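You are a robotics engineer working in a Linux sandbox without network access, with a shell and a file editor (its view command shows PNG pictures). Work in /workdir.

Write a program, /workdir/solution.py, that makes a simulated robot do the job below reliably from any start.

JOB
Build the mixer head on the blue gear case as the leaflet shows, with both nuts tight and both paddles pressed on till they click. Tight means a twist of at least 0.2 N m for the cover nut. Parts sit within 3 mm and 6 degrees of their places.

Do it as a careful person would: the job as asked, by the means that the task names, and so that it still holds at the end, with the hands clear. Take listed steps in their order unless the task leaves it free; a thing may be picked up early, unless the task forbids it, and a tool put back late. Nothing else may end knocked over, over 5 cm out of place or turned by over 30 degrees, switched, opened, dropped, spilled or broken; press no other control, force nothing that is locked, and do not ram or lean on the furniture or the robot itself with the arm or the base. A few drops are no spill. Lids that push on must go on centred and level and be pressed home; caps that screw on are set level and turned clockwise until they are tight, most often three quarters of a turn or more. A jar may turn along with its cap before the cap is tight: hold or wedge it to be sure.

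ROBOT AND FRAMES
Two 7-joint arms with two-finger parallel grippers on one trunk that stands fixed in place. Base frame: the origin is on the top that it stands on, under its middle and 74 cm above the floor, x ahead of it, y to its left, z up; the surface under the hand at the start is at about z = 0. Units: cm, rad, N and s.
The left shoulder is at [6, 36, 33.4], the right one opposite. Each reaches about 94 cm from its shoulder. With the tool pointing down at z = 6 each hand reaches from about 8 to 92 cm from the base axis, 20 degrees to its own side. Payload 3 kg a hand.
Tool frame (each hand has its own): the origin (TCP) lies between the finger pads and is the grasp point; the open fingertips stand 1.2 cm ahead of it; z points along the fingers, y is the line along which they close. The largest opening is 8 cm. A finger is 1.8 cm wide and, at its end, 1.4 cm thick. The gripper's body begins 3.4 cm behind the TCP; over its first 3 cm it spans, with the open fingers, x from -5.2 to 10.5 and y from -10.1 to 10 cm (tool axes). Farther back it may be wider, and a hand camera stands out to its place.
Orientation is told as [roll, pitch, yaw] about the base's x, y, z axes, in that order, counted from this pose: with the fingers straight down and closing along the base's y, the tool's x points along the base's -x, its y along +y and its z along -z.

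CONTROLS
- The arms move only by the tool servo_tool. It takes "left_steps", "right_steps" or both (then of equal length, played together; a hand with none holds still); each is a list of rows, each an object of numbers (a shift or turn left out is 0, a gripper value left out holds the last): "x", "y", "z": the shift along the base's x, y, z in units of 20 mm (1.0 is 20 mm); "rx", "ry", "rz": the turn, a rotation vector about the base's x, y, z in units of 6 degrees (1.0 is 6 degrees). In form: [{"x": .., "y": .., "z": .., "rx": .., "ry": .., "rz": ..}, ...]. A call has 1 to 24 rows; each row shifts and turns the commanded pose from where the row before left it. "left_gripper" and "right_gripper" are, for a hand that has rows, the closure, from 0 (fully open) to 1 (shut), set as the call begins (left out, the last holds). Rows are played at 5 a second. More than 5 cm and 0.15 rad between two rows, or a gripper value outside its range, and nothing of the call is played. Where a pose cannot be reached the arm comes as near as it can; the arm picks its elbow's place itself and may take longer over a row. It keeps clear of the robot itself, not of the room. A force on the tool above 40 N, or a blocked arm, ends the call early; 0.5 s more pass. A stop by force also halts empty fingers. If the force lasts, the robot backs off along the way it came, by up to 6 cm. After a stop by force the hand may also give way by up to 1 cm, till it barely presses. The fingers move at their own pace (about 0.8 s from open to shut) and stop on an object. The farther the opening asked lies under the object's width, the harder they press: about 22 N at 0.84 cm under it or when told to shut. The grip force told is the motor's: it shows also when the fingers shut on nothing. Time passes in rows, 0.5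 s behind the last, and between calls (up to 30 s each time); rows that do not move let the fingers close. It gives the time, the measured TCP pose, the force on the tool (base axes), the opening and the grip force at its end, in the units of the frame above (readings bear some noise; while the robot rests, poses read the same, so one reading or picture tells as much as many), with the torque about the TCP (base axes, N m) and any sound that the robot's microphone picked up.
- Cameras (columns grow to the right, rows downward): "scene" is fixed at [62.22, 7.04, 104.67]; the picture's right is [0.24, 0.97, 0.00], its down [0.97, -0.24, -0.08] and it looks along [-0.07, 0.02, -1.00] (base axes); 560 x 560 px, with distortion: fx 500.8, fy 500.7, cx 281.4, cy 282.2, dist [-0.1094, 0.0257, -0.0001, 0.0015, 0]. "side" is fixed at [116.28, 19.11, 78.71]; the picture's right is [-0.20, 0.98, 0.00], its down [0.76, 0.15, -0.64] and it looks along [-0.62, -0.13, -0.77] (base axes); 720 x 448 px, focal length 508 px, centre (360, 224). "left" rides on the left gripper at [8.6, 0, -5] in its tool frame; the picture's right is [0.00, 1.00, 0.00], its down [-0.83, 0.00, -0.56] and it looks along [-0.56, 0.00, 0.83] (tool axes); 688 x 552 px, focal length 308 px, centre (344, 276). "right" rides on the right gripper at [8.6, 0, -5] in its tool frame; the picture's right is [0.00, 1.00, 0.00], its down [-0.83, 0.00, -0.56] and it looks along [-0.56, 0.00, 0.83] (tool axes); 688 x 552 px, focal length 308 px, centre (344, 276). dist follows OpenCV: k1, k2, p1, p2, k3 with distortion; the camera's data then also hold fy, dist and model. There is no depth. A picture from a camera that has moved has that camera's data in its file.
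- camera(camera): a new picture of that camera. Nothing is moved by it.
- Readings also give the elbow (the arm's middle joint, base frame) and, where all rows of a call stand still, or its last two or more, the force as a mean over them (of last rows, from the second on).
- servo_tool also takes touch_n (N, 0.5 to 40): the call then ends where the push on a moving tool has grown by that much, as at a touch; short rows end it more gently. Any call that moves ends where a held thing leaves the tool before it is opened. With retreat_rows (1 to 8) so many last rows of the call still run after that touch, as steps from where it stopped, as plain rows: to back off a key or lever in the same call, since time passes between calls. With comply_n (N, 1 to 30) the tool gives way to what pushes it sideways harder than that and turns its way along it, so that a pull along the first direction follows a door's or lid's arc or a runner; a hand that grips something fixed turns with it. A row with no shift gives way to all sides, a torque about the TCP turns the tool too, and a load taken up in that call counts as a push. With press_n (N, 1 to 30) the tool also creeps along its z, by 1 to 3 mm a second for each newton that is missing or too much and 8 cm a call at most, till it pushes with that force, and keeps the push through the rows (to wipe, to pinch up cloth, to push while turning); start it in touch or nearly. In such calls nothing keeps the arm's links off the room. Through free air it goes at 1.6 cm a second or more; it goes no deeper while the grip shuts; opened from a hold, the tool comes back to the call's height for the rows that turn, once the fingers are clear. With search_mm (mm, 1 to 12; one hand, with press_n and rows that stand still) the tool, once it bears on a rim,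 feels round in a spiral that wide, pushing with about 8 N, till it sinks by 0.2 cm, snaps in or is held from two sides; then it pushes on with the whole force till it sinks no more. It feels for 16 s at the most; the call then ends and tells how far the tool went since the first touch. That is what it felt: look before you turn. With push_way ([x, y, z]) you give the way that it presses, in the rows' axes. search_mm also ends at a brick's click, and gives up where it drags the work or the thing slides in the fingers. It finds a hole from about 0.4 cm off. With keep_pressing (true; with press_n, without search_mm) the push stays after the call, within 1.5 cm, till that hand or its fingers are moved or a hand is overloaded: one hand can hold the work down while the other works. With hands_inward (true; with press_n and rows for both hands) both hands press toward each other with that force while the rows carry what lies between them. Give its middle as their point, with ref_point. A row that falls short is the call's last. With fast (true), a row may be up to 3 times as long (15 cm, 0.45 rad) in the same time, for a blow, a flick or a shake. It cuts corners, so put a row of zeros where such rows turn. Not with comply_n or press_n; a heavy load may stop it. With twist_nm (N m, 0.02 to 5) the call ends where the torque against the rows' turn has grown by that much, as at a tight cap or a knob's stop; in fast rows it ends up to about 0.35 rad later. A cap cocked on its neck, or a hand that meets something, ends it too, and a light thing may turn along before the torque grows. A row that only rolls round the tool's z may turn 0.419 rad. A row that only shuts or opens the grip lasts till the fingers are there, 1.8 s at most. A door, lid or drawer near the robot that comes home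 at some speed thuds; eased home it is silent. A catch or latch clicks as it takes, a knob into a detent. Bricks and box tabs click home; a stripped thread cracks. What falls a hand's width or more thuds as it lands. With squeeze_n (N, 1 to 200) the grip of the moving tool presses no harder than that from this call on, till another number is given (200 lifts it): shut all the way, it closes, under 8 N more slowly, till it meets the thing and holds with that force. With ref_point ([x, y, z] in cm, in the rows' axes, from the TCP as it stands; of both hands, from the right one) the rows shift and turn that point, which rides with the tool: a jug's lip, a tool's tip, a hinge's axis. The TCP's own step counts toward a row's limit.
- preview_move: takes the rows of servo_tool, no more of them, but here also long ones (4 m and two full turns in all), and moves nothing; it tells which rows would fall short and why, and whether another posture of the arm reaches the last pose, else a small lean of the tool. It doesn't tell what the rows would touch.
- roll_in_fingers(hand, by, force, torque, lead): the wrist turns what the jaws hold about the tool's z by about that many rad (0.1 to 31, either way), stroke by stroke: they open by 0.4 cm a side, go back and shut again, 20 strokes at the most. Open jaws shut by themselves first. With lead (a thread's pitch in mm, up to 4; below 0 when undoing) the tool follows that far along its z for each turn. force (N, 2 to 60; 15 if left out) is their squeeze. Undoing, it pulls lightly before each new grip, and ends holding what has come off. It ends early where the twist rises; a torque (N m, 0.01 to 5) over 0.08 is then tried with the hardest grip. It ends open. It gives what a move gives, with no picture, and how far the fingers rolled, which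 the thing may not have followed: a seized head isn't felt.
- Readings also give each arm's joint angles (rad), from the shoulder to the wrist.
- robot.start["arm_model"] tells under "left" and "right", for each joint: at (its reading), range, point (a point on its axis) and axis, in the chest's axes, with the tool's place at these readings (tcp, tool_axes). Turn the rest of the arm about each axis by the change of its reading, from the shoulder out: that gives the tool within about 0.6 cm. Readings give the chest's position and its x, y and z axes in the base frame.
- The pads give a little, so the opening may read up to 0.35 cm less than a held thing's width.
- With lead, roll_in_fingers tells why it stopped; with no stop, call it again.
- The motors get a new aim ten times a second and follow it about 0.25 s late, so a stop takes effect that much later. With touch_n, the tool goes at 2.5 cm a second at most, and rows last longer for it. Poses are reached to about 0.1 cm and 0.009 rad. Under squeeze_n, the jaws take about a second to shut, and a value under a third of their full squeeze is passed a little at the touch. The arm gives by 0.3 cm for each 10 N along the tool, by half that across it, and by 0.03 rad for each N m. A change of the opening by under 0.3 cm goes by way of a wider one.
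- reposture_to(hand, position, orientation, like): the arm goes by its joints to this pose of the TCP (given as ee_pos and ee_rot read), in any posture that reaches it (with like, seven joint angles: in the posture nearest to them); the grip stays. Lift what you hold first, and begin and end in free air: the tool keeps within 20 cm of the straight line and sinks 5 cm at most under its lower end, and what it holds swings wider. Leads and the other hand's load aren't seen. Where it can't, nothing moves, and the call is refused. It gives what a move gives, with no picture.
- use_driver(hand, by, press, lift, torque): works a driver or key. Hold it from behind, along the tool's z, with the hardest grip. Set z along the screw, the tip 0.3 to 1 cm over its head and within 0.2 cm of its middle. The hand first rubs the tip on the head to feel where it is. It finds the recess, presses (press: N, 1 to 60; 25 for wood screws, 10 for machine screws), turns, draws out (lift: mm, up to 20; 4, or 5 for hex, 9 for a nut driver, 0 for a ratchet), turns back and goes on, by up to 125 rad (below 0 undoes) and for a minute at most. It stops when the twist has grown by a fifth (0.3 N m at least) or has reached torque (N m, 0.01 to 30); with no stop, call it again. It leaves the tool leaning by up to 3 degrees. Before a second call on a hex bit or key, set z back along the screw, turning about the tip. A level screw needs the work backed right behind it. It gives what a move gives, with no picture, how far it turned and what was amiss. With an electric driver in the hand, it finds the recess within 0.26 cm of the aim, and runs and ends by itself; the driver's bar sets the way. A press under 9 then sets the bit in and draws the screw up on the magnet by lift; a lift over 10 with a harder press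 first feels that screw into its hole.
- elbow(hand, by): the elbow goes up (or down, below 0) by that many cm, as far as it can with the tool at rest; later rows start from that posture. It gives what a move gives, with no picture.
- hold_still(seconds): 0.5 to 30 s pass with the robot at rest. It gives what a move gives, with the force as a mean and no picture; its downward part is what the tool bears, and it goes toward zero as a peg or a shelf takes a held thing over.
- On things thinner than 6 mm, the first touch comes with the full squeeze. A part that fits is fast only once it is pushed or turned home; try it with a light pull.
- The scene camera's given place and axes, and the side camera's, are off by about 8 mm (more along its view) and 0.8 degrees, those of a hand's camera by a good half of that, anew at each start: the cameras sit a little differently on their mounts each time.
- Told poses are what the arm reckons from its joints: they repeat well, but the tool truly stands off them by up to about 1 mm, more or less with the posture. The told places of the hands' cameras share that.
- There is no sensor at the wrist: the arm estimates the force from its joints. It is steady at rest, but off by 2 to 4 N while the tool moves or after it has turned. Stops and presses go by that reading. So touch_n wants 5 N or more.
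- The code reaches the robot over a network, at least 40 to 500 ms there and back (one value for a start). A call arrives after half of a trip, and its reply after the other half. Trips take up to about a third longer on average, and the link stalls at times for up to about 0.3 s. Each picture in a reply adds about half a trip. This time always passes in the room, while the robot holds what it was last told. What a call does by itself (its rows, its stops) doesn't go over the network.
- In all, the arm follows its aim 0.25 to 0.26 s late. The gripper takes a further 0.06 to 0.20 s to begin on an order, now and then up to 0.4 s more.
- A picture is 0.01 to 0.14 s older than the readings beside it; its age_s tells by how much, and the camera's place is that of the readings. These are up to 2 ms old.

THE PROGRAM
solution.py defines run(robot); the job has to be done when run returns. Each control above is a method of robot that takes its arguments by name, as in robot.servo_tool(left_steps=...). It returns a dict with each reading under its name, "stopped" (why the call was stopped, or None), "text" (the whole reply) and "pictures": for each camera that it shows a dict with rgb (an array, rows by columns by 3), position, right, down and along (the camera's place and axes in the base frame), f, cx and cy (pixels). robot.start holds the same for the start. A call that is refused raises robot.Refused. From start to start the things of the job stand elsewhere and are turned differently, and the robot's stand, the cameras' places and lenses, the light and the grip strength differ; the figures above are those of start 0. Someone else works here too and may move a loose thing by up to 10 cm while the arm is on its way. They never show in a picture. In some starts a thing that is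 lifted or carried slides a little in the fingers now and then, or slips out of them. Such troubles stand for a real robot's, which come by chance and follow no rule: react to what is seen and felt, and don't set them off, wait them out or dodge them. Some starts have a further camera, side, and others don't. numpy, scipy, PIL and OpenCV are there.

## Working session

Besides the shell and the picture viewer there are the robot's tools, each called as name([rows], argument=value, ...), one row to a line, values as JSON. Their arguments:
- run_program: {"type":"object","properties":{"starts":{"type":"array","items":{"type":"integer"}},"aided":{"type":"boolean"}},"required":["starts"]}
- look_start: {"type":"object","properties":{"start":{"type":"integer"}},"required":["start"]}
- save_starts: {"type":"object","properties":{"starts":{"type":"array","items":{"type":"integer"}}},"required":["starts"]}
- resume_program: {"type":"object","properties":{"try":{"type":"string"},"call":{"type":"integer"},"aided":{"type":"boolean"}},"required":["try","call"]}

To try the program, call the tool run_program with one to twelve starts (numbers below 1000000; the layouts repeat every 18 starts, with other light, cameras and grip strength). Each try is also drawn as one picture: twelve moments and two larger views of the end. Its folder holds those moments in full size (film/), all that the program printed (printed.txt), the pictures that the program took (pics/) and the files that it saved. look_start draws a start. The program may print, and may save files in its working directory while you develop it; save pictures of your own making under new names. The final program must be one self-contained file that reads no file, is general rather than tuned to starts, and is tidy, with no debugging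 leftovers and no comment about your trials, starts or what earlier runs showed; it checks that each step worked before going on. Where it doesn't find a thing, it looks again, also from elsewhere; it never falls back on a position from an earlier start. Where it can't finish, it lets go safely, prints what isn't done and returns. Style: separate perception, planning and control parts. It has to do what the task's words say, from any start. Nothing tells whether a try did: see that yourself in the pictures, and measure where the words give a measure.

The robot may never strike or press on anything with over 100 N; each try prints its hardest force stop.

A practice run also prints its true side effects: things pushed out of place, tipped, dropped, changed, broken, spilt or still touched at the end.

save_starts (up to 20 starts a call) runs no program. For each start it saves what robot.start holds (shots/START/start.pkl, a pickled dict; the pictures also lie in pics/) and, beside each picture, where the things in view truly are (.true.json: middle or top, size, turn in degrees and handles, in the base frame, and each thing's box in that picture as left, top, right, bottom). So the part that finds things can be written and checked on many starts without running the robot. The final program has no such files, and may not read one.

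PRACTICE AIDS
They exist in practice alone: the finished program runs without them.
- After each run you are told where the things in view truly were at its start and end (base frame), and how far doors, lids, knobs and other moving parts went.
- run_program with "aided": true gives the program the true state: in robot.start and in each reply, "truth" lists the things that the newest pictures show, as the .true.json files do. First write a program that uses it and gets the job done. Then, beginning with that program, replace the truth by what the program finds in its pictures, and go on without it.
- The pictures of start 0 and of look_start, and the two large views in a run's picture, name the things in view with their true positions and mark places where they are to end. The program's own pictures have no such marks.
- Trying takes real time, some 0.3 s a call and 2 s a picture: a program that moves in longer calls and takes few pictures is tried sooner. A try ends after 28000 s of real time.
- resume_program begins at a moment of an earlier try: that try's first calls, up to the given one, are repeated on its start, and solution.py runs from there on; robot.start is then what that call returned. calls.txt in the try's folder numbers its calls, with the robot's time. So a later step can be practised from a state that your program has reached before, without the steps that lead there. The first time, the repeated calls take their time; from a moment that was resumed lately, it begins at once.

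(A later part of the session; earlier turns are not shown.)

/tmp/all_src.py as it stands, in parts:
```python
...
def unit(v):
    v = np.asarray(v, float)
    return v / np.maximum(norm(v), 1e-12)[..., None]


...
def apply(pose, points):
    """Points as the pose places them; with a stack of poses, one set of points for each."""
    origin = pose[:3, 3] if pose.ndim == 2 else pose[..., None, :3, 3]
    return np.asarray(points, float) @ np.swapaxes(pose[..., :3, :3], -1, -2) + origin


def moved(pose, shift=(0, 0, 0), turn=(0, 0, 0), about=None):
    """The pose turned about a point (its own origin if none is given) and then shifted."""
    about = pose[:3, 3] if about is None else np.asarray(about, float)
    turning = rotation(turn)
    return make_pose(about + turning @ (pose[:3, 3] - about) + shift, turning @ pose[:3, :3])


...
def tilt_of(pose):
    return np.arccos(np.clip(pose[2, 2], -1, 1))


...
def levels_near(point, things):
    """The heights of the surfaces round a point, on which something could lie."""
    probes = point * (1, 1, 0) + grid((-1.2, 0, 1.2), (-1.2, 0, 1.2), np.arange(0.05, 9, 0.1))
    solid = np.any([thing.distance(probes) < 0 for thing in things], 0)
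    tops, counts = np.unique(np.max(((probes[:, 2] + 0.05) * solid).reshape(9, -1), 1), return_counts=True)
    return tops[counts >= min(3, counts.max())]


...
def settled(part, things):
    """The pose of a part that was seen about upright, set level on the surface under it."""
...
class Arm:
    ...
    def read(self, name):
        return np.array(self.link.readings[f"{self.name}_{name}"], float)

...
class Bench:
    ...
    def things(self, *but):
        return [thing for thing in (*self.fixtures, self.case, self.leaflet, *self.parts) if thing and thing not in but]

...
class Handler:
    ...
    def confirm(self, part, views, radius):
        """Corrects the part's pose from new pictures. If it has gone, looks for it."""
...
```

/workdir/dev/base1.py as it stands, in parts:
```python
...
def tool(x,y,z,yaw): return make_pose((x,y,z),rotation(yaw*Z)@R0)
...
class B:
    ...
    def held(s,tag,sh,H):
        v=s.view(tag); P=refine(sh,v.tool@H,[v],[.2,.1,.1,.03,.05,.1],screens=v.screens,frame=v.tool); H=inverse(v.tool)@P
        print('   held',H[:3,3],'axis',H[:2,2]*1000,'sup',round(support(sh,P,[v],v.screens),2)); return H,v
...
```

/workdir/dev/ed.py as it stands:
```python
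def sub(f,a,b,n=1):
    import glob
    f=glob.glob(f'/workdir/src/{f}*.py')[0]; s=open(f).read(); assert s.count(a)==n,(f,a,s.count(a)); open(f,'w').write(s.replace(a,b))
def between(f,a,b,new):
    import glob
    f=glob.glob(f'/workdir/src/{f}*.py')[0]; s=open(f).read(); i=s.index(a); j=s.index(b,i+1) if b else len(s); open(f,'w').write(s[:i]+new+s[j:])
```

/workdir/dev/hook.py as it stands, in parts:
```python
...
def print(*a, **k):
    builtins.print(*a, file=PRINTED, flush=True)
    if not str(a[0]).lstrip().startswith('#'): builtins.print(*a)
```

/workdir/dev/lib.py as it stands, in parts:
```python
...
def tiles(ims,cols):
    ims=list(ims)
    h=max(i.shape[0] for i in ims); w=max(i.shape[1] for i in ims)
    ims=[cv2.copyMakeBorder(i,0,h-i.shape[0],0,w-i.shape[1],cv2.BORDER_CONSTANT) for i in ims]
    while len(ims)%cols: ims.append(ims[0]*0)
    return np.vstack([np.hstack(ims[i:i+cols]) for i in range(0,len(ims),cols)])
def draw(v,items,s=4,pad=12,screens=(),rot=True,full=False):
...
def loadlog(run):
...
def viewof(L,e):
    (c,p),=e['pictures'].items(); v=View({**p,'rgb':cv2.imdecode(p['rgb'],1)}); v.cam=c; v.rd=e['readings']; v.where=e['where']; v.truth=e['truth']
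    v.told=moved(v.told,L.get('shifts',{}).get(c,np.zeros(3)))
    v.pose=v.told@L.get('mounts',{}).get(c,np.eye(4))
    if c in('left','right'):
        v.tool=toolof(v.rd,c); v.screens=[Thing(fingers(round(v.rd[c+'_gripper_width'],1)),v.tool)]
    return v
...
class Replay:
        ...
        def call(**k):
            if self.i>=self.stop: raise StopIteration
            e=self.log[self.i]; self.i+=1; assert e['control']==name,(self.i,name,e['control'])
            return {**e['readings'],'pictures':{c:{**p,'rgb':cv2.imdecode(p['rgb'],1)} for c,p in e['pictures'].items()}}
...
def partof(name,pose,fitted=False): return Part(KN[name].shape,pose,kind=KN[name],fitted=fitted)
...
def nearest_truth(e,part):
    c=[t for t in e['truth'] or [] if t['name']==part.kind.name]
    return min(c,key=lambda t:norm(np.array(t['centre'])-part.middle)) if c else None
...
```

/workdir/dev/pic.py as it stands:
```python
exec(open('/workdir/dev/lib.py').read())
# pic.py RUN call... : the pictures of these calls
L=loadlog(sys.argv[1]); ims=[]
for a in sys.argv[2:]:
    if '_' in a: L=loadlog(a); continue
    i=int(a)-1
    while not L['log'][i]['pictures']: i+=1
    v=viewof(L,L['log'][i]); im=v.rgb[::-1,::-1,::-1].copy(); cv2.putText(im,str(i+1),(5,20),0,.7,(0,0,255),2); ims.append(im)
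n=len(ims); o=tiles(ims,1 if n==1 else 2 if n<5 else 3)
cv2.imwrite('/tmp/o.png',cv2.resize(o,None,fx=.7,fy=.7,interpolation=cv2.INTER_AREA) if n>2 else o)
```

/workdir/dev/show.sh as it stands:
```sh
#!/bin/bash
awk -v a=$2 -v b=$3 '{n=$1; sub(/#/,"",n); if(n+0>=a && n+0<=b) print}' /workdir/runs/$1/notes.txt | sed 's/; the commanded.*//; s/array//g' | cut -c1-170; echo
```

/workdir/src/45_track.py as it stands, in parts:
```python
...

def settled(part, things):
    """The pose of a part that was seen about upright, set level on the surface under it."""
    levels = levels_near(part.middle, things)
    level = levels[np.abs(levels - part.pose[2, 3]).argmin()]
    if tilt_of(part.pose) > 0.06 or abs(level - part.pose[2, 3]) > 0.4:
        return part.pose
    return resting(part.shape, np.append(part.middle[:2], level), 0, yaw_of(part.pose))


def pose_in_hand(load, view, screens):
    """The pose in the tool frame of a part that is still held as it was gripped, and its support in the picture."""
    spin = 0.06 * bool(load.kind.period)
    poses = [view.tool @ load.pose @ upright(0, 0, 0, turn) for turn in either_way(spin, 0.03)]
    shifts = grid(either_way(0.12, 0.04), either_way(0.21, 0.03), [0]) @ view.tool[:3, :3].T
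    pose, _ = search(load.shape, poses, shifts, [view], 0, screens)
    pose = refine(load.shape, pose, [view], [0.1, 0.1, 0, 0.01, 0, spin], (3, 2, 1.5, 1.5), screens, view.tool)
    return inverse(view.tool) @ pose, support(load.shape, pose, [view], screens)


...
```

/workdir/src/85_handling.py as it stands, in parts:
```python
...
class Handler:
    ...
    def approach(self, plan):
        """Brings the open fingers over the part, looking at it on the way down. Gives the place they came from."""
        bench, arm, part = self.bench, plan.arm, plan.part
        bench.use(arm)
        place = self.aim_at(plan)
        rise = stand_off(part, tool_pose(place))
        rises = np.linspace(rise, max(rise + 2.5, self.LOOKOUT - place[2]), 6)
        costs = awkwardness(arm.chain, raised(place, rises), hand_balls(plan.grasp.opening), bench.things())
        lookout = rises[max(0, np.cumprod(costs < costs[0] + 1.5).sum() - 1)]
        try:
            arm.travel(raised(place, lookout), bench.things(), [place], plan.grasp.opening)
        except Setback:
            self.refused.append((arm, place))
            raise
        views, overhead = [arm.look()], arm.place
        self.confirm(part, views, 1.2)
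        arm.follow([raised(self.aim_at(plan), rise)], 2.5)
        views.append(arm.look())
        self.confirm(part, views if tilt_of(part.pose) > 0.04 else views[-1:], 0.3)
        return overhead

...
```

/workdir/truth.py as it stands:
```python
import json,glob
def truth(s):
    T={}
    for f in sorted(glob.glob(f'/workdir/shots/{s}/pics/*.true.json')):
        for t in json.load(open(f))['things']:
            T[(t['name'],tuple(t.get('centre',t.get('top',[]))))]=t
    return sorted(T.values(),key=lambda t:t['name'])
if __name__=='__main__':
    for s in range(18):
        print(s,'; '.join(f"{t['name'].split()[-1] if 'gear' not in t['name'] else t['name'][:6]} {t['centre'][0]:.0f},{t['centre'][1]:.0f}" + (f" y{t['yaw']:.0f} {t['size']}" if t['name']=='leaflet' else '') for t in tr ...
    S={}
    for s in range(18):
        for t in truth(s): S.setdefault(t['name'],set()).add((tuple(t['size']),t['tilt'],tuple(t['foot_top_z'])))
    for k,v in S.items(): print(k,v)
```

```bash
cd /workdir && python dev/pic.py 024_start7 112 114 && cat > /tmp/s3.py <<'EOF'
exec(open('/workdir/dev/lib.py').read())
L=loadlog('024_start7')
for n in range(111,126):
    e=L['log'][n-1]; r=e['readings']; print(n,e['control'],r['right_ee_pos'],r['right_contact_force'],r['right_gripper_width'],[t for t in e['truth'] or [] if t['name']=='bronze bush' and t['centre'][0]<38])
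EOF
python /tmp/s3.py; diff <(grep BUSHES -A1 src_draft3/25*) <(grep BUSHES -A1 src/25*)
```

```text
111 servo_tool [35.01, 15.68, 10.47] [-2.3, -0.4, -0.4] 2.52 [{'name': 'bronze bush', 'centre': [34.9, 15.6, 0.8], 'size': [2.2, 2.2, 1.5], 'yaw': 34.0, 'tilt': 0, 'foot_top_z': [0.0, 1.5]}]
112 camera [35.01, 15.68, 10.47] [-2.3, -0.4, -0.4] 2.52 [{'name': 'bronze bush', 'centre': [34.9, 15.6, 0.8], 'size': [2.2, 2.2, 1.5], 'yaw': 34.0, 'tilt': 0, 'foot_top_z': [0.0, 1.5]}]
113 servo_tool [35.02, 15.71, 3.59] [-0.8, 0.7, -1.1] 2.52 [{'name': 'bronze bush', 'centre': [34.9, 15.6, 0.8], 'size': [2.2, 2.2, 1.5], 'yaw': 34.0, 'tilt': 0, 'foot_top_z': [0.0, 1.5]}]
114 camera [35.02, 15.71, 3.59] [-0.8, 0.7, -1.1] 2.52 [{'name': 'bronze bush', 'centre': [34.9, 15.6, 0.8], 'size': [2.2, 2.2, 1.5], 'yaw': 34.0, 'tilt': 0, 'foot_top_z': [0.0, 1.5]}]
115 servo_tool [35.04, 15.74, 1.67] [-1.9, -0.4, 1.2] 2.52 [{'name': 'bronze bush', 'centre': [34.9, 15.6, 0.8], 'size': [2.2, 2.2, 1.5], 'yaw': 34.0, 'tilt': 0, 'foot_top_z': [0.0, 1.5]}]
116 servo_tool [35.04, 15.75, 1.77] [-2.7, -1.6, 1.0] 1.26 [{'name': 'bronze bush', 'centre': [35.0, 15.5, 0.8], 'size': [2.2, 2.2, 1.5], 'yaw': 35.0, 'tilt': 1, 'foot_top_z': [0.0, 1.5]}]
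117 preview_move [35.04, 15.75, 1.77] [-2.7, -1.6, 1.0] 1.26 [{'name': 'bronze bush', 'centre': [35.0, 15.5, 0.8], 'size': [2.2, 2.2, 1.5], 'yaw': 35.0, 'tilt': 1, 'foot_top_z': [0.0, 1.5]}]
118 servo_tool [35.11, 15.8, 10.5] [-1.4, -1.8, 1.2] 2.58 [{'name': 'bronze bush', 'centre': [34.9, 15.5, 0.8], 'size': [2.2, 2.2, 1.5], 'yaw': 35.0, 'tilt': 0, 'foot_top_z': [0.0, 1.5]}]
119 camera [35.11, 15.8, 10.5] [-1.4, -1.8, 1.2] 2.58 [{'name': 'bronze bush', 'centre': [34.9, 15.5, 0.8], 'size': [2.2, 2.2, 1.5], 'yaw': 35.0, 'tilt': 0, 'foot_top_z': [0.0, 1.5]}]
120 servo_tool [35.1, 15.68, 3.66] [-0.8, -0.7, 1.3] 2.58 [{'name': 'bronze bush', 'centre': [34.9, 15.5, 0.8], 'size': [2.2, 2.2, 1.5], 'yaw': 35.0, 'tilt': 0, 'foot_top_z': [0.0, 1.5]}]
121 camera [35.1, 15.68, 3.66] [-0.8, -0.7, 1.3] 2.58 [{'name': 'bronze bush', 'centre': [34.9, 15.5, 0.8], 'size': [2.2, 2.2, 1.5], 'yaw': 35.0, 'tilt': 0, 'foot_top_z': [0.0, 1.5]}]
122 servo_tool [35.15, 15.73, 1.62] [0.5, -0.3, 0.8] 2.58 [{'name': 'bronze bush', 'centre': [34.9, 15.5, 0.8], 'size': [2.2, 2.2, 1.5], 'yaw': 35.0, 'tilt': 0, 'foot_top_z': [0.0, 1.5]}]
123 servo_tool [35.18, 15.71, 1.62] [0.4, 0.3, 1.0] 2.04 [{'name': 'bronze bush', 'centre': [35.1, 15.4, 0.8], 'size': [2.2, 2.2, 1.5], 'yaw': 44.0, 'tilt': 0, 'foot_top_z': [0.0, 1.5]}]
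124 servo_tool [35.17, 15.71, 1.61] [0.3, 0.2, 0.9] 2.65 [{'name': 'bronze bush', 'centre': [35.1, 15.4, 0.8], 'size': [2.2, 2.2, 1.5], 'yaw': 44.0, 'tilt': 0, 'foot_top_z': [0.0, 1.5]}]
125 servo_tool [35.12, 15.61, 3.61] [-0.2, -1.6, -0.9] 2.65 [{'name': 'bronze bush', 'centre': [35.1, 15.4, 0.8], 'size': [2.2, 2.2, 1.5], 'yaw': 44.0, 'tilt': 0, 'foot_top_z': [0.0, 1.5]}]
2c2
<               grips=(Grip(1.36, 0.45),), seats=seats(PINS, 3.0), entry=1.4)
---
>               grips=(Grip(1.36, 0.56), *rescue_grips(2.12, (-0.3, -0.75, -1.2), 1.36, 2.3)),
```

View /tmp/o.png

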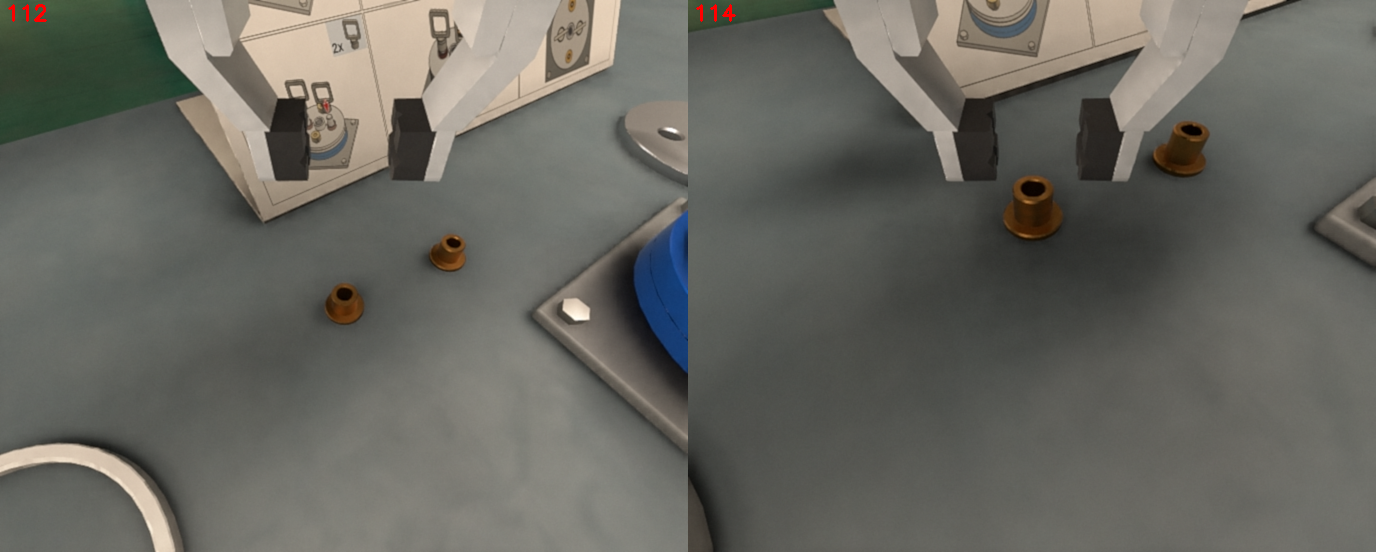

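resume_program(try="024_start0", call=165, aided=true)

```text
start 0: the program ran to its end; ended at 839 s after 288 calls; force stops 0; side effects: none; picture: runs/025_start0/film.png
truly, at the start (base frame, cm): sun gear middle [56.6, 16.8, 1.8], turned 18.0 degrees; bronze bush middle [63.0, 18.4, 0.8], turned -138.0 degrees; planet gear middle [77.1, 25.8, 2.8], turned -145.0 degrees; shaft seal middle [36.0, 8.5, 0.5], turned -81.0 degrees; bronze bush middle [67.7, 17.6, 0.8], turned 46.0 degrees; planet gear middle [81.1, 17.3, 2.8], turned 110.0 degrees; shaft seal middle [54.0, -17.9, 0.5], turned -88.0 degrees; sealing ring middle [80.6, 3.0, 0.4], turned -19.0 degrees; gear cover middle [39.8, -3.3, 1.1], turned 180.0 degrees; cover nut middle [54.1, 7.6, 0.9], turned -131.0 degrees; mixing paddle middle [24.5, 13.8, 3.6], turned -143.0 degrees; cover nut middle [31.4, -17.6, 0.9], turned 167.0 degrees; mixing paddle middle [25.6, -2.3, 3.6], turned -2.0 degrees; leaflet middle [63.6, -31.6, 13.3], turned 180.0 degrees
truly, at the end (base frame, cm): sun gear middle [56.6, 16.8, 1.8], turned 18.0 degrees; bronze bush middle [62.2, -2.0, 3.8], turned -53.0 degrees; planet gear middle [77.1, 25.8, 2.8], turned -145.0 degrees; shaft seal middle [36.0, 8.5, 0.5], turned -81.0 degrees; bronze bush middle [55.8, -2.0, 3.8], turned -27.0 degrees; planet gear middle [81.1, 17.3, 2.8], turned 110.0 degrees; shaft seal middle [54.0, -17.9, 0.5], turned -88.0 degrees; sealing ring middle [80.6, 3.0, 0.4], turned -19.0 degrees; gear cover middle [39.8, -3.3, 1.1], turned 180.0 degrees; cover nut middle [54.1, 7.6, 0.9], turned -131.0 degrees; mixing paddle middle [24.5, 13.8, 3.6], turned -143.0 degrees; cover nut middle [31.4, -17.6, 0.9], turned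 167.0 degrees; mixing paddle middle [25.6, -2.3, 3.6], turned -2.0 degrees
Gave up: enough. Not fitted: sun gear, planet gear, planet gear, sealing ring, gear cover, cover nut, cover nut, shaft seal, shaft seal, mixing paddle, mixing paddle.
calls 288 clock 838.8 real 720 in calls 465 cpu 256 MB 405
```

resume_program(try="024_start11", call=163, aided=true)

```text
start 11: the program ran to its end; ended at 549 s after 84 calls; force stops 0; side effects: none; picture: runs/026_start11/film.png
truly, at the start (base frame, cm): sun gear middle [24.1, -12.1, 1.8], turned 80.0 degrees; bronze bush middle [39.6, -8.9, 0.8], turned -61.0 degrees; planet gear middle [9.2, -3.2, 2.8], turned -73.0 degrees; shaft seal middle [38.1, 4.3, 0.5], turned -55.0 degrees; bronze bush middle [7.5, -9.1, 0.8], turned 150.0 degrees; planet gear middle [33.4, -14.6, 2.8], turned -150.0 degrees; shaft seal middle [55.6, -16.5, 0.5], turned -98.0 degrees; sealing ring middle [24.3, 12.4, 0.4], turned -80.0 degrees; gear cover middle [69.5, 10.2, 1.1], turned -150.0 degrees; cover nut middle [55.8, 18.2, 0.9], turned -2.0 degrees; mixing paddle middle [67.8, -13.1, 3.6], turned 41.0 degrees; cover nut middle [82.6, -11.6, 0.9], turned -67.0 degrees; mixing paddle middle [82.3, 11.4, 3.6], turned -120.0 degrees; leaflet middle [59.9, 33.3, 13.3], turned -1.0 degrees
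truly, at the end (base frame, cm): sun gear middle [24.1, -12.1, 1.8], turned 80.0 degrees; bronze bush middle [47.8, 2.0, 3.8], turned 96.0 degrees; planet gear middle [9.2, -3.2, 2.8], turned -73.0 degrees; shaft seal middle [38.1, 4.3, 0.5], turned -55.0 degrees; bronze bush middle [54.2, 2.0, 3.8], turned -52.0 degrees; planet gear middle [33.4, -14.6, 2.8], turned -150.0 degrees; shaft seal middle [55.6, -16.5, 0.5], turned -98.0 degrees; sealing ring middle [24.3, 12.4, 0.4], turned -80.0 degrees; gear cover middle [69.5, 10.2, 1.1], turned -150.0 degrees; cover nut middle [55.8, 18.2, 0.9], turned -2.0 degrees; mixing paddle middle [67.8, -13.1, 3.6], turned 41.0 degrees; cover nut middle [82.6, -11.6, 0.9], turned -67.0 degrees; mixing paddle middle [82.3, 11.4, 3.6], turned -120.0 degrees
Gave up: enough. Not fitted: sun gear, planet gear, planet gear, sealing ring, gear cover, cover nut, cover nut, shaft seal, shaft seal, mixing paddle, mixing paddle.
calls 84 clock 548.3 real 243 in calls 175 cpu 70 MB 369
```

resume_program(try="024_start5", call=191, aided=true)

```text
start 5: the program ran to its end; ended at 508 s after 62 calls; force stops 0; side effects: none; picture: runs/027_start5/film.png
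truly, at the start (base frame, cm): sun gear middle [31.9, -11.2, 1.8], turned -18.0 degrees; bronze bush middle [40.8, -12.4, 0.8], turned 46.0 degrees; planet gear middle [7.6, -4.9, 2.8], turned 111.0 degrees; shaft seal middle [75.4, -11.9, 0.5], turned -140.0 degrees; bronze bush middle [21.8, -15.6, 0.8], turned -157.0 degrees; planet gear middle [25.3, -9.9, 2.8], turned 70.0 degrees; shaft seal middle [46.9, -17.2, 0.5], turned -39.0 degrees; sealing ring middle [15.6, 13.8, 0.4], turned -156.0 degrees; gear cover middle [62.9, 2.9, 1.1], turned 48.0 degrees; cover nut middle [38.6, -17.4, 0.9], turned 91.0 degrees; mixing paddle middle [86.0, 5.1, 3.6], turned -84.0 degrees; cover nut middle [65.1, -16.0, 0.9], turned 92.0 degrees; mixing paddle middle [57.1, -11.0, 3.6], turned -132.0 degrees; leaflet middle [48.9, 31.1, 13.3], turned -5.0 degrees; paddle holder middle [81.0, 0.0, 1.2], turned 0.0 degrees
truly, at the end (base frame, cm): sun gear middle [31.9, -11.2, 1.8], turned -18.0 degrees; bronze bush middle [49.2, 2.0, 3.8], turned 11.0 degrees; planet gear middle [7.6, -4.9, 2.8], turned 111.0 degrees; shaft seal middle [75.4, -11.9, 0.5], turned -140.0 degrees; bronze bush middle [42.8, 2.0, 3.8], turned -87.0 degrees; planet gear middle [25.3, -9.9, 2.8], turned 70.0 degrees; shaft seal middle [46.9, -17.2, 0.5], turned -39.0 degrees; sealing ring middle [15.6, 13.8, 0.4], turned -156.0 degrees; gear cover middle [62.9, 2.9, 1.1], turned 48.0 degrees; cover nut middle [38.6, -17.4, 0.9], turned 91.0 degrees; mixing paddle middle [86.0, 5.1, 3.6], turned -84.0 degrees; cover nut middle [65.1, -16.0, 0.9], turned 92.0 degrees; mixing paddle middle [57.1, -11.0, 3.6], turned -132.0 degrees
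Gave up: enough. Not fitted: sun gear, planet gear, planet gear, sealing ring, gear cover, cover nut, cover nut, shaft seal, shaft seal, mixing paddle, mixing paddle.
calls 62 clock 507.4 real 243 in calls 159 cpu 85 MB 294
```

```bash
cd /workdir; for r in 025_start0 026_start11 027_start5; do echo == $r; grep -vE " (hold|held|case|lower|inspect) " runs/$r/notes.txt | sed 's/array//g' | cut -c1-150; done
```

```text
== 025_start0
#53 305s searched None missing [] [54.59 -1.25  3.93] 1.89
#70 332s searched [54.59 -1.25  3.93] missing [] [54.83 -0.35  4.07] 1.97
#70 332s SETBACK no bronze bush was found that a hand can take
#87 359s searched [54.83 -0.35  4.07] missing [] [54.65 -1.12  3.9 ] 1.87
#87 359s SETBACK no bronze bush was found that a hand can take
#108 429s searched [54.65 -1.12  3.9 ] missing ['bronze bush'] [62.27 -1.96  3.75] 0.0
#108 429s SETBACK no bronze bush was found that a hand can take
#160 523s searched None missing [] [54.9  -0.68  3.94] 1.89
#180 603s searched [54.9  -0.68  3.94] missing ['bronze bush'] [62.27 -1.96  3.75] 0.0
#180 603s SETBACK no bronze bush was found that a hand can take
#232 705s searched None missing [] [55.1   0.26  4.  ] 1.89
#250 768s searched [55.1   0.26  4.  ] missing [] [56.91 -0.27  3.75] 0.0
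#250 768s SETBACK no bronze bush was found that a hand can take
#250 768s PLAN bronze bush [56.91 -0.27  3.75] right yaw 1.77 lean -0.26 cost 6.7 0.0
#253 778s seen bronze bush [56.96 -0.27  3.  ] moved [0.05 0.   0.  ] score 0.77
#255 780s seen bronze bush [56.91 -0.23  3.  ] moved [-0.05  0.04  0.  ] score 0.64
#257 784s grip 1.31 21.8 off (([ 0.08, -0.01,  0.08]), ([ 0.,  0., -0.]))
#267 805s PLAN bronze bush [47.07 14.04  0.76] right yaw 1.18 lean 0.00 cost 3.0 seat
#270 810s seen bronze bush [47.07 13.83  0.  ] moved [ 0.01 -0.21  0.  ] score 0.83
#272 811s seen bronze bush [47.11 13.87  0.  ] moved [0.03 0.04 0.  ] score 0.74
#274 815s grip 1.29 22.2 off (([ 0.01, -0.01,  0.06]), ([-0.,  0.,  0.]))
#285 832s FITTED bronze bush
Gave up: enough. Not fitted: sun gear, planet gear, planet gear, sealing ring, gear cover, cover nut, cover nut, shaft seal, shaft seal, mixing paddle
calls 288 clock 838.8 real 720 in calls 465 cpu 256 MB 405
== 026_start11
#27 388s searched None missing [] [38.53 -6.7   0.95] 1.89
#27 388s PLAN bronze bush [38.53 -6.7   0.95] left yaw 0.20 lean 0.00 cost 33.7 1.89
#30 404s seen bronze bush [38.86 -7.4   1.19] moved [-0.03 -0.08  0.  ] score 0.56
#32 406s seen bronze bush [38.89 -7.4   1.13] moved [ 0.03  0.   -0.06] score 0.62
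#34 412s grip 1.47 34.1 off (([-0.  , -0.01,  0.  ]), ([ 0., -0.,  0.]))
#42 428s PLAN bronze bush [35.03 -1.93  0.88] left yaw -3.67 lean 0.79 cost 12.1 1.89
#46 468s seen bronze bush [35.42 -2.3   1.12] moved [-0.24 -0.01  0.  ] score 0.63
#48 470s seen bronze bush [35.37 -2.33  0.91] moved [-0.05 -0.03 -0.21] score 0.67
#50 476s grip 1.28 34.2 off (([ 0.1 , -0.  , -0.01]), ([-0.,  0.,  0.]))
#60 497s PLAN bronze bush [31.34  2.6   0.76] left yaw 2.16 lean 0.00 cost 3.1 seat
#63 504s seen bronze bush [31.54  2.41  0.  ] moved [ 0.21 -0.19  0.  ] score 0.76
#65 506s seen bronze bush [31.55  2.36  0.  ] moved [ 0.   -0.04  0.  ] score 0.59
#67 511s grip 1.31 33.8 off (([ 0.03, -0.04,  0.05]), ([0., 0., 0.]))
#80 535s FITTED bronze bush
Gave up: enough. Not fitted: sun gear, planet gear, planet gear, sealing ring, gear cover, cover nut, cover nut, shaft seal, shaft seal, mixing paddle
calls 84 clock 548.3 real 243 in calls 175 cpu 70 MB 369
== 027_start5
#2 335s PLAN bronze bush [34.82  5.    0.62] left yaw 3.14 lean 0.61 cost 35.6 3.13
#6 377s seen bronze bush [34.56  5.08  1.37] moved [-0.25  0.08  0.  ] score 0.8
#8 379s seen bronze bush [34.51  5.07  1.37] moved [-0.05 -0.01  0.  ] score 0.71
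#10 383s grip 2.11 24.6 off (([0.04, 0.06, 0.  ]), ([0., 0., 0.]))
#20 406s PLAN bronze bush [26.08  6.19  0.88] left yaw -1.57 lean 0.79 cost 11.7 1.89
#23 439s seen bronze bush [26.65  7.03  1.12] moved [0.57 0.12 0.  ] score 0.65
#25 441s seen bronze bush [26.67  6.98  0.98] moved [ 0.02 -0.05 -0.14] score 0.68
#27 446s grip 1.27 24.2 off (([0.01, 0.03, 0.04]), ([-0., -0.,  0.]))
#36 462s PLAN bronze bush [26.38  6.53  0.76] right yaw 0.39 lean 0.00 cost 3.6 seat
#44 480s seen bronze bush [26.31  6.31  0.  ] moved [-0.08 -0.22 -0.  ] score 0.81
#46 482s seen bronze bush [26.38  6.34  0.  ] moved [0.07 0.02 0.  ] score 0.74
#48 486s grip 1.32 24.3 off (([-0.02,  0.01,  0.05]), ([ 0., -0., -0.]))
#59 501s FITTED bronze bush
Gave up: enough. Not fitted: sun gear, planet gear, planet gear, sealing ring, gear cover, cover nut, cover nut, shaft seal, shaft seal, mixing paddle
calls 62 clock 507.4 real 243 in calls 159 cpu 85 MB 294
```

resume_program(try="024_start7", call=358, aided=true)

```text
start 7: the program ran to its end; ended at 676 s after 66 calls; force stops 1, the hardest at 40 N; side effects: none; picture: runs/028_start7/film.png
truly, at the start (base frame, cm): sun gear middle [48.4, -14.4, 1.8], turned -168.0 degrees; bronze bush middle [34.4, 8.7, 0.8], turned 21.0 degrees; planet gear middle [44.0, -25.4, 2.8], turned -43.0 degrees; shaft seal middle [68.1, -22.0, 0.5], turned 55.0 degrees; bronze bush middle [42.1, 14.9, 0.8], turned 66.0 degrees; planet gear middle [32.1, -4.9, 2.8], turned 11.0 degrees; shaft seal middle [60.7, -15.7, 0.5], turned 8.0 degrees; sealing ring middle [17.6, 11.0, 0.4], turned -48.0 degrees; gear cover middle [68.4, 11.1, 1.1], turned 128.0 degrees; cover nut middle [52.8, -8.8, 0.9], turned -168.0 degrees; mixing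 paddle middle [55.0, -15.9, 3.6], turned -116.0 degrees; cover nut middle [68.0, -1.8, 0.9], turned -32.0 degrees; mixing paddle middle [77.9, -15.5, 3.6], turned -29.0 degrees; leaflet middle [54.9, 33.4, 13.3], turned 0.0 degrees
truly, at the end (base frame, cm): sun gear middle [51.0, 2.0, 5.1], turned -180.0 degrees; bronze bush middle [54.2, 2.0, 3.8], turned -13.0 degrees; planet gear middle [54.2, 2.0, 6.1], turned -79.0 degrees; shaft seal middle [68.1, -22.0, 0.5], turned 55.0 degrees; bronze bush middle [47.8, 2.0, 3.8], turned 43.0 degrees; planet gear middle [47.8, 2.0, 6.1], turned -11.0 degrees; shaft seal middle [60.7, -15.7, 0.5], turned 8.0 degrees; sealing ring middle [17.6, 11.0, 0.4], turned -48.0 degrees; gear cover middle [68.4, 11.1, 1.1], turned 128.0 degrees; cover nut middle [52.8, -8.8, 0.9], turned -168.0 degrees; mixing paddle middle [55.0, -15.9, 3.6], turned -116.0 degrees; cover nut middle [69.9, -3.8, 0.9], turned -66.0 degrees; mixing paddle middle [77.9, -15.5, 3.6], turned -29.0 degrees
Gave up: enough. Not fitted: sealing ring, gear cover, cover nut, cover nut, shaft seal, shaft seal, mixing paddle, mixing paddle.
calls 66 clock 676.0 real 168 in calls 134 cpu 35 MB 372
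```

resume_program(try="024_start13", call=294, aided=true)

```text
start 13: the program ran to its end; ended at 832 s after 122 calls; force stops 0; side effects: none; picture: runs/029_start13/film.png
truly, at the start (base frame, cm): sun gear middle [16.9, 0.4, 1.8], turned -138.0 degrees; bronze bush middle [41.9, -11.6, 0.8], turned -8.0 degrees; planet gear middle [46.6, -18.3, 2.8], turned 9.0 degrees; shaft seal middle [42.0, 16.4, 0.5], turned 46.0 degrees; bronze bush middle [27.2, 9.2, 0.8], turned 39.0 degrees; planet gear middle [23.6, 2.1, 2.8], turned 29.0 degrees; shaft seal middle [71.7, -24.0, 0.5], turned -119.0 degrees; sealing ring middle [9.5, 13.2, 0.4], turned -80.0 degrees; gear cover middle [60.5, 6.0, 1.1], turned 132.0 degrees; cover nut middle [57.3, -22.0, 0.9], turned -92.0 degrees; mixing paddle middle [53.9, -11.7, 3.6], turned 169.0 degrees; cover nut middle [47.5, 16.7, 0.9], turned 59.0 degrees; mixing paddle middle [82.7, 8.2, 3.6], turned -20.0 degrees; leaflet middle [45.3, 30.9, 13.3], turned -3.0 degrees
truly, at the end (base frame, cm): sun gear middle [41.0, 2.0, 5.1], turned -91.0 degrees; bronze bush middle [37.8, 2.0, 3.8], turned 35.0 degrees; planet gear middle [37.9, 2.0, 6.1], turned -11.0 degrees; shaft seal middle [42.0, 16.4, 0.5], turned 46.0 degrees; bronze bush middle [44.2, 2.0, 3.8], turned 110.0 degrees; planet gear middle [44.1, 2.0, 6.1], turned 56.0 degrees; shaft seal middle [71.7, -24.0, 0.5], turned -119.0 degrees; sealing ring middle [9.5, 13.2, 0.4], turned -80.0 degrees; gear cover middle [60.5, 6.0, 1.1], turned 132.0 degrees; cover nut middle [57.3, -22.0, 0.9], turned -92.0 degrees; mixing paddle middle [53.9, -11.6, 3.6], turned 173.0 degrees; cover nut middle [47.5, 16.7, 0.9], turned 59.0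 degrees; mixing paddle middle [82.7, 8.2, 3.6], turned -20.0 degrees
Gave up: enough. Not fitted: sealing ring, gear cover, cover nut, cover nut, shaft seal, shaft seal, mixing paddle, mixing paddle.
calls 122 clock 831.7 real 753 in calls 248 cpu 477 MB 353
```

resume_program(try="024_start16", call=187, aided=true)

```text
start 16: the program ran to its end; ended at 542 s after 101 calls; force stops 0; side effects: none; picture: runs/030_start16/film.png
truly, at the start (base frame, cm): sun gear middle [55.9, -12.9, 1.8], turned 20.0 degrees; bronze bush middle [50.7, 13.6, 0.8], turned -169.0 degrees; planet gear middle [41.9, -2.5, 2.8], turned 73.0 degrees; shaft seal middle [82.8, -16.9, 0.5], turned -10.0 degrees; bronze bush middle [46.9, -14.4, 0.8], turned -176.0 degrees; planet gear middle [23.9, -14.8, 2.8], turned 75.0 degrees; shaft seal middle [84.9, -22.6, 0.5], turned -133.0 degrees; sealing ring middle [20.0, -2.8, 0.4], turned 1.0 degrees; gear cover middle [71.4, -13.1, 1.1], turned -96.0 degrees; cover nut middle [63.4, 15.0, 0.9], turned -92.0 degrees; mixing paddle middle [84.9, 8.5, 3.6], turned -155.0 degrees; cover nut middle [68.8, -1.8, 0.9], turned 161.0 degrees; mixing paddle middle [72.9, 16.2, 3.6], turned -27.0 degrees; leaflet middle [52.5, 31.2, 13.3], turned 2.0 degrees
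truly, at the end (base frame, cm): sun gear middle [56.0, 2.0, 5.1], turned -91.0 degrees; bronze bush middle [52.8, 2.0, 3.8], turned 107.0 degrees; planet gear middle [41.9, -2.5, 2.8], turned 73.0 degrees; shaft seal middle [82.8, -16.9, 0.5], turned -10.0 degrees; bronze bush middle [59.2, 2.0, 3.8], turned -176.0 degrees; planet gear middle [23.9, -14.8, 2.8], turned 75.0 degrees; shaft seal middle [84.9, -22.6, 0.5], turned -133.0 degrees; sealing ring middle [20.0, -2.8, 0.4], turned 1.0 degrees; gear cover middle [71.4, -13.1, 1.1], turned -96.0 degrees; cover nut middle [63.4, 15.0, 0.9], turned -92.0 degrees; mixing paddle middle [84.9, 8.5, 3.6], turned -155.0 degrees; cover nut middle [68.8, -1.8, 0.9], turned 161.0 degrees; mixing paddle middle [72.9, 16.2, 3.6], turned -27.0 degrees
Gave up: enough. Not fitted: planet gear, planet gear, sealing ring, gear cover, cover nut, cover nut, shaft seal, shaft seal, mixing paddle, mixing paddle.
calls 101 clock 541.5 real 549 in calls 163 cpu 360 MB 415
```

resume_program(try="024_start17", call=670, aided=true)

```text
start 17: the program ran to its end; ended at 1525 s after 128 calls; force stops 0; side effects: none; picture: runs/031_start17/film.png
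truly, at the start (base frame, cm): sun gear middle [88.2, 5.8, 1.8], turned 159.0 degrees; bronze bush middle [78.8, 9.6, 0.8], turned -35.0 degrees; planet gear middle [74.8, 1.5, 2.8], turned 11.0 degrees; shaft seal middle [31.4, 10.0, 0.5], turned 89.0 degrees; bronze bush middle [76.4, 17.4, 0.8], turned -38.0 degrees; planet gear middle [66.8, -16.1, 2.8], turned -66.0 degrees; shaft seal middle [14.7, 6.5, 0.5], turned 103.0 degrees; sealing ring middle [87.2, -8.4, 0.4], turned 170.0 degrees; gear cover middle [40.7, -8.3, 1.1], turned -111.0 degrees; cover nut middle [47.9, 7.6, 0.9], turned -166.0 degrees; mixing paddle middle [23.7, 13.1, 3.6], turned 162.0 degrees; cover nut middle [54.1, 12.7, 0.9], turned -83.0 degrees; mixing paddle middle [39.3, 8.0, 3.6], turned 165.0 degrees; leaflet middle [54.4, -31.4, 13.3], turned 177.0 degrees
truly, at the end (base frame, cm): sun gear middle [59.0, -2.0, 5.1], turned -90.0 degrees; bronze bush middle [62.2, -2.0, 3.8], turned -57.0 degrees; planet gear middle [62.2, -2.1, 6.1], turned 34.0 degrees; shaft seal middle [62.2, -2.0, 6.3], turned 84.0 degrees; bronze bush middle [55.8, -2.0, 3.8], turned -113.0 degrees; planet gear middle [55.8, -2.1, 6.1], turned 11.0 degrees; shaft seal middle [55.8, -2.1, 6.3], turned 125.0 degrees; sealing ring middle [59.0, -2.0, 4.6], turned 167.0 degrees; gear cover middle [59.1, -2.1, 6.1], turned 180.0 degrees; cover nut middle [59.0, 2.4, 6.7], turned 58.0 degrees; mixing paddle middle [55.8, -2.1, 10.8], turned 12.0 degrees; cover nut middle [59.0, -6.4, 6.7], turned 21.0 degrees; mixing paddle middle [62.2, -2.1, 10.8], turned -168.0 degrees
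The mixer head is built.
calls 128 clock 1525.1 real 378 in calls 262 cpu 118 MB 321
```

```bash
cd /workdir; for r in 028_start7 029_start13 030_start16 031_start17; do echo == $r; grep -vE " (hold|held|case|lower|inspect) " runs/$r/notes.txt | sed 's/array//g' | cut -c1-150; done
```

```text
== 028_start7
#27 584s searched None missing [] [67.34  1.07  1.38] 1.8
#27 584s PLAN planet gear [67.34  1.07  1.38] left yaw 0.75 lean -0.44 cost 18.1 1.8
#30 612s seen planet gear [69.33  2.85  2.01] moved [ 0.03 -0.06  0.  ] score 0.68
#32 613s seen planet gear [69.33  2.84  2.01] moved [-0.   -0.01  0.01] score 0.71
#34 618s grip 3.47 45.1 off (([ 0.04, -0.06, -0.  ]), ([-0., -0., -0.]))
#44 640s PLAN planet gear [ 41.61 -13.97   2.75] left yaw 2.16 lean 0.00 cost 0.2 seat
#47 647s seen planet gear [ 41.01 -13.94   0.  ] moved [-0.6   0.04  0.  ] score 0.65
#49 649s seen planet gear [ 41.  -13.9   0. ] moved [-0.01  0.04  0.  ] score 0.66
#51 654s grip 1.56 45.0 off (([-0.  , -0.02,  0.05]), ([-0.,  0.,  0.]))
#62 668s FITTED planet gear
Gave up: enough. Not fitted: sealing ring, gear cover, cover nut, cover nut, shaft seal, shaft seal, mixing paddle, mixing paddle.
calls 66 clock 676.0 real 168 in calls 134 cpu 35 MB 372
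== 029_start13
#54 650s searched None missing [] [ 53.96 -14.21   1.4 ] 1.81
#54 650s PLAN planet gear [ 53.96 -14.21   1.4 ] left yaw 4.52 lean 0.44 cost 33.4 1.81
#57 685s seen planet gear [ 56.59 -13.98   2.04] moved [-0.03 -0.06  0.  ] score 0.49
#59 687s seen planet gear [ 56.57 -14.23   1.58] moved [-0.02 -0.25 -0.46] score 0.42
#61 693s grip 5.89 20.7 off (([ 0.02,  0.07, -0.01]), ([ 0., -0.,  0.]))
#63 695s SETBACK there is no room to put the planet gear down
#70 710s PLAN planet gear [ 53.76 -14.28   1.15] left yaw 4.71 lean 0.44 cost 33.4 1.71
#73 717s seen planet gear [ 56.36 -13.97   1.53] moved [-0.13  0.2   0.  ] score 0.47
#75 718s seen planet gear [ 56.38 -13.91   1.9 ] moved [0.02 0.06 0.38] score 0.51
#77 724s grip 5.73 20.6 off (([ 0.01, -0.02,  0.04]), ([ 0.  , -0.01, -0.  ]))
#85 739s PLAN planet gear [ 44.87 -18.04   1.36] left yaw -0.00 lean -0.35 cost 6.1 1.8
#88 774s seen planet gear [ 47.19 -17.83   1.99] moved [-0.36  0.21  0.  ] score 0.42
#90 776s seen planet gear [ 47.51 -17.8    1.71] moved [ 0.32  0.03 -0.28] score 0.44
#92 781s grip 1.54 20.7 off (([ 0.03, -0.  ,  0.  ]), ([-0.  ,  0.01, -0.  ]))
#101 796s PLAN planet gear [ 33.3  -18.04   2.75] left yaw 5.89 lean 0.00 cost 0.2 seat
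#104 802s seen planet gear [ 33.55 -18.15  -0.  ] moved [ 0.24 -0.11 -0.  ] score 0.64
#106 804s seen planet gear [ 33.51 -18.17  -0.  ] moved [-0.04 -0.02  0.  ] score 0.67
#108 808s grip 1.59 21.6 off (([-0.02,  0.02, -0.05]), ([-0., -0., -0.]))
#119 824s FITTED planet gear
Gave up: enough. Not fitted: sealing ring, gear cover, cover nut, cover nut, shaft seal, shaft seal, mixing paddle, mixing paddle.
calls 122 clock 831.7 real 753 in calls 248 cpu 477 MB 353
== 030_start16
#59 436s searched None missing [] [55.66 -1.73  7.73] 0.57
#59 436s PLAN sun gear [55.66 -1.73  7.73] left yaw -1.07 lean 0.17 cost 1.7 0.57
#62 470s seen sun gear [56.1  -2.51  6.17] moved [-0.04  0.09  0.  ] score 0.65
#64 472s seen sun gear [56.09 -2.53  6.12] moved [-0.01 -0.02 -0.05] score 0.65
#66 477s grip 1.74 40.3 off (([ 0.03, -0.02,  0.02]), ([0., 0., 0.]))
#75 495s PLAN sun gear [ 56.02 -13.96   1.85] right yaw 0.98 lean 0.00 cost 1.1 seat
#82 510s seen sun gear [ 56.14 -14.19   0.  ] moved [ 0.12 -0.23  0.  ] score 0.54
#84 512s seen sun gear [ 56.15 -14.17   0.  ] moved [0.   0.01 0.  ] score 0.57
#86 517s grip 1.76 39.9 off (([0.  , 0.  , 0.02]), ([-0., -0., -0.]))
#98 535s FITTED sun gear
Gave up: enough. Not fitted: planet gear, planet gear, sealing ring, gear cover, cover nut, cover nut, shaft seal, shaft seal, mixing paddle, mixing p
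calls 101 clock 541.5 real 549 in calls 163 cpu 360 MB 415
== 031_start17
#26 1279s searched None missing [] [34.63  1.47  2.37] 1.55
#26 1279s PLAN mixing paddle [34.63  1.47  2.37] right yaw 0.00 lean -0.09 cost 1.6 1.55
#29 1315s seen mixing paddle [38.18  1.46  2.28] moved [-0.06 -0.02  0.  ] score 0.69
#31 1317s seen mixing paddle [38.2   1.48  2.34] moved [0.02 0.02 0.06] score 0.71
#33 1322s grip 0.59 34.9 off (([ 0.05, -0.05,  0.  ]), ([0., 0., 0.]))
#49 1345s PLAN mixing paddle [39.07 -2.06  3.61] right yaw -4.71 lean 0.00 cost 0.0 seat
#52 1349s seen mixing paddle [39.92 -2.85  0.  ] moved [ 0.85 -0.79  0.  ] score 0.1
#62 1365s searched [39.07 -2.06  3.61] missing [] [43.54 -5.29  0.88] 1.75
#62 1365s SETBACK the mixing paddle isn't where it was
#62 1365s PLAN mixing paddle [43.54 -5.29  0.88] right yaw 0.20 lean 0.00 cost 33.1 1.75
#65 1379s seen mixing paddle [41.99 -2.09  1.51] moved [-0.  0.  0.] score 0.71
#67 1381s seen mixing paddle [41.93 -2.08  1.57] moved [-0.06  0.01  0.05] score 0.69
#69 1387s SETBACK the fingers met something over the mixing paddle
#69 1387s PLAN mixing paddle [43.51 -5.27  0.96] left yaw 0.39 lean 0.00 cost 33.7 1.74
#75 1410s seen mixing paddle [41.92 -1.98  1.57] moved [-0.01  0.1   0.  ] score 0.63
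#77 1412s seen mixing paddle [41.97 -1.97  1.49] moved [ 0.04  0.01 -0.07] score 0.65
#79 1418s grip 7.28 34.8 off (([0.02, 0.07, 0.09]), ([-0., -0.,  0.]))
#88 1432s PLAN mixing paddle [39.07 -2.06  0.88] left yaw -4.71 lean -0.44 cost 7.2 1.73
#92 1458s seen mixing paddle [39.1   1.5   1.45] moved [0.04 0.   0.  ] score 0.66
#94 1460s seen mixing paddle [39.1   1.52  1.5 ] moved [-0.    0.02  0.05] score 0.63
#96 1466s grip 4.55 34.8 off (([ 0.05,  0.06, -0.06]), ([ 0.,  0., -0.]))
#106 1484s PLAN mixing paddle [39.07 -2.06  3.61] left yaw -1.05 lean 0.00 cost 0.0 seat
#110 1492s seen mixing paddle [39.16 -1.85  0.  ] moved [0.1  0.21 0.  ] score 0.69
#112 1494s seen mixing paddle [39.12 -1.87  0.  ] moved [-0.04 -0.02  0.  ] score 0.73
#114 1498s grip 0.56 35.1 off (([0.04, 0.04, 0.05]), ([-0.,  0.,  0.]))
   #121 STOP  ['heard: snap']
#125 1514s FITTED mixing paddle
The mixer head is built.
calls 128 clock 1525.1 real 378 in calls 262 cpu 118 MB 321
```

```bash
cd /workdir && cat > /tmp/e7.py <<'EOF'
exec(open('/workdir/dev/ed.py').read())
between('45','def settled','def pose_in_hand','''def settled(part, things):
    """The pose of a part that was seen about at rest, set truly so on the surface under it."""
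    tilt = tilt_of(part.pose)
    rest = min((0, *part.kind.tumbles), key=lambda rest: abs(rest - tilt))
    pose = moved(part.pose, turn=(tilt - rest) * unit(np.cross(part.pose[:3, 2], Z)), about=part.middle)
    drop = min(apply(pose, part.shape.skin)[:, 2].min() - levels_near(part.middle, things), key=abs)
    return moved(pose, -drop * Z) if abs(tilt - rest) < (0.12 if rest else 0.06) and abs(drop) < 0.4 else part.pose


''')
sub('85','''        self.confirm(part, views if tilt_of(part.pose) > 0.04 else views[-1:], 0.3)
''','''        if tilt_of(part.pose) > 0.04:
            self.confirm(part, views, 0.3)
            part.pose = settled(part, bench.things(part))
        self.confirm(part, views[-1:], 0.3)
''')
EOF
python /tmp/e7.py; bash dev/show.sh 031_start17 33 52; sed -n 33,52p runs/031_start17/calls.txt | cut -c1-100; cat dev/near.py; python dev/pic.py 031_start17 34 38 41 44 45 52
```

```text
#33 1322s grip 0.59 34.9 off (([ 0.05, -0.05,  0.  ]), ([0., 0., 0.]))
#34 1322s held [-6.59 -0.    0.98] [ 0.09  0.07 -0.  ] 0.61
#39 1332s hold [-0.1  -0.07  0.  ] 0.66 [-0.29 -0.11  0.39] [-0.03  0.08  0.02] 0.73 px 4.9
#42 1335s hold [-0.12 -0.04  0.  ] 0.6 [ 0.33 -0.05  1.58] [0.01 0.31 0.01] 0.75 px 22.2
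#45 1337s hold [ 0.01 -0.15 -0.  ] 0.61 [0.64 0.01 2.31] [-0.    0.29  0.  ] 0.7 px 35.2
#49 1345s PLAN mixing paddle [39.07 -2.06  3.61] right yaw -4.71 lean 0.00 cost 0.0 seat
#52 1349s seen mixing paddle [39.92 -2.85  0.  ] moved [ 0.85 -0.79  0.  ] score 0.1

33 57.0 s preview_move
34 58.7 s servo_tool
35 58.9 s camera
36 59.4 s preview_move
37 62.1 s servo_tool
38 62.3 s camera
39 62.7 s preview_move
40 65.8 s servo_tool
41 66.0 s camera
42 66.4 s preview_move
43 70.5 s servo_tool
44 74.6 s servo_tool
45 74.8 s camera
46 75.2 s preview_move
47 79.0 s servo_tool
48 80.8 s reposture_to
49 81.0 s preview_move
50 85.1 s servo_tool
51 85.3 s camera
52 85.7 s preview_move
exec(open('/workdir/dev/lib.py').read())
# near.py RUN a b x,y,z ... : best views of a point among calls a..b
ims=[]; A=sys.argv[1:]
for run,a,b,pt in zip(*[iter(A)]*4):
    L=loadlog(run); p=np.array(eval(pt),float); V=[viewof(L,e) for e in L['log'][int(a)-1:int(b)] if e['pictures']]
    for v in (best_views(V,p,[],2)+V[-1:]*2)[:2]:
        c=v.project(p); r=int(308*9/norm(v.eye-p)); im=cv2.getRectSubPix(v.rgb,(2*r,2*r),tuple(c))[::-1,::-1,::-1]
        im=cv2.resize(im,(330,330),interpolation=cv2.INTER_CUBIC); cv2.putText(im,run,(5,15),0,.5,(0,0,255),1); ims.append(im)
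cv2.imwrite('/tmp/o.png',tiles(ims,4))
```

```bash
cd /workdir && cat > dev/held.py <<'EOF'
exec(open('/workdir/dev/lib.py').read())
# held.py RUN call...: the load's pose (as known after that picture) drawn in it
L=loadlog(sys.argv[1]); ims=[]
for n in map(int,sys.argv[2:]):
    e=L['log'][n-1]; v=viewof(L,e); name,pose=L['log'][n]['state']['loads'][v.cam]; p=partof(name,v.tool@pose)
    print(n,v.tool[:3,3],'tool tilt %.2f'%(np.pi-tilt_of(v.tool)),p.middle,'tilt %.0f'%np.degrees(tilt_of(p.pose)),nearest_truth(e,p))
    ims.append(draw(v,[(p.shape,p.pose)],400,pad=50))
cv2.imwrite('/tmp/o.png',tiles(ims,4))
EOF
python dev/held.py 031_start17 34 39 42 45
```

```text
34 [31.56  1.43  2.76] tool tilt 0.08 [34.5   1.46  2.3 ] tilt 91 {'name': 'mixing paddle', 'centre': [34.5, 1.5, 2.3], 'size': [4.6, 2.3, 7.2], 'yaw': 89.0, 'tilt': 90, 'foot_top_z': [0.0, 4.6]}
39 [39.06  2.31  8.77] tool tilt 1.49 [39.14  1.74  5.5 ] tilt 4 {'name': 'mixing paddle', 'centre': [39.1, 1.8, 5.8], 'size': [4.6, 2.3, 7.2], 'yaw': -90.0, 'tilt': 1, 'foot_top_z': [2.2, 9.5]}
42 [39.03  2.2   9.1 ] tool tilt 1.42 [39.07  1.35  5.72] tilt 18 {'name': 'mixing paddle', 'centre': [39.0, 1.9, 6.2], 'size': [4.6, 2.3, 7.2], 'yaw': -90.0, 'tilt': 4, 'foot_top_z': [2.4, 9.9]}
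45 [39.02 -2.37  9.19] tool tilt 1.11 [39.   -3.44  5.1 ] tilt 17 {'name': 'mixing paddle', 'centre': [39.0, -1.7, 6.3], 'size': [4.6, 2.3, 7.2], 'yaw': -90.0, 'tilt': 22, 'foot_top_z': [2.1, 10.5]}
```

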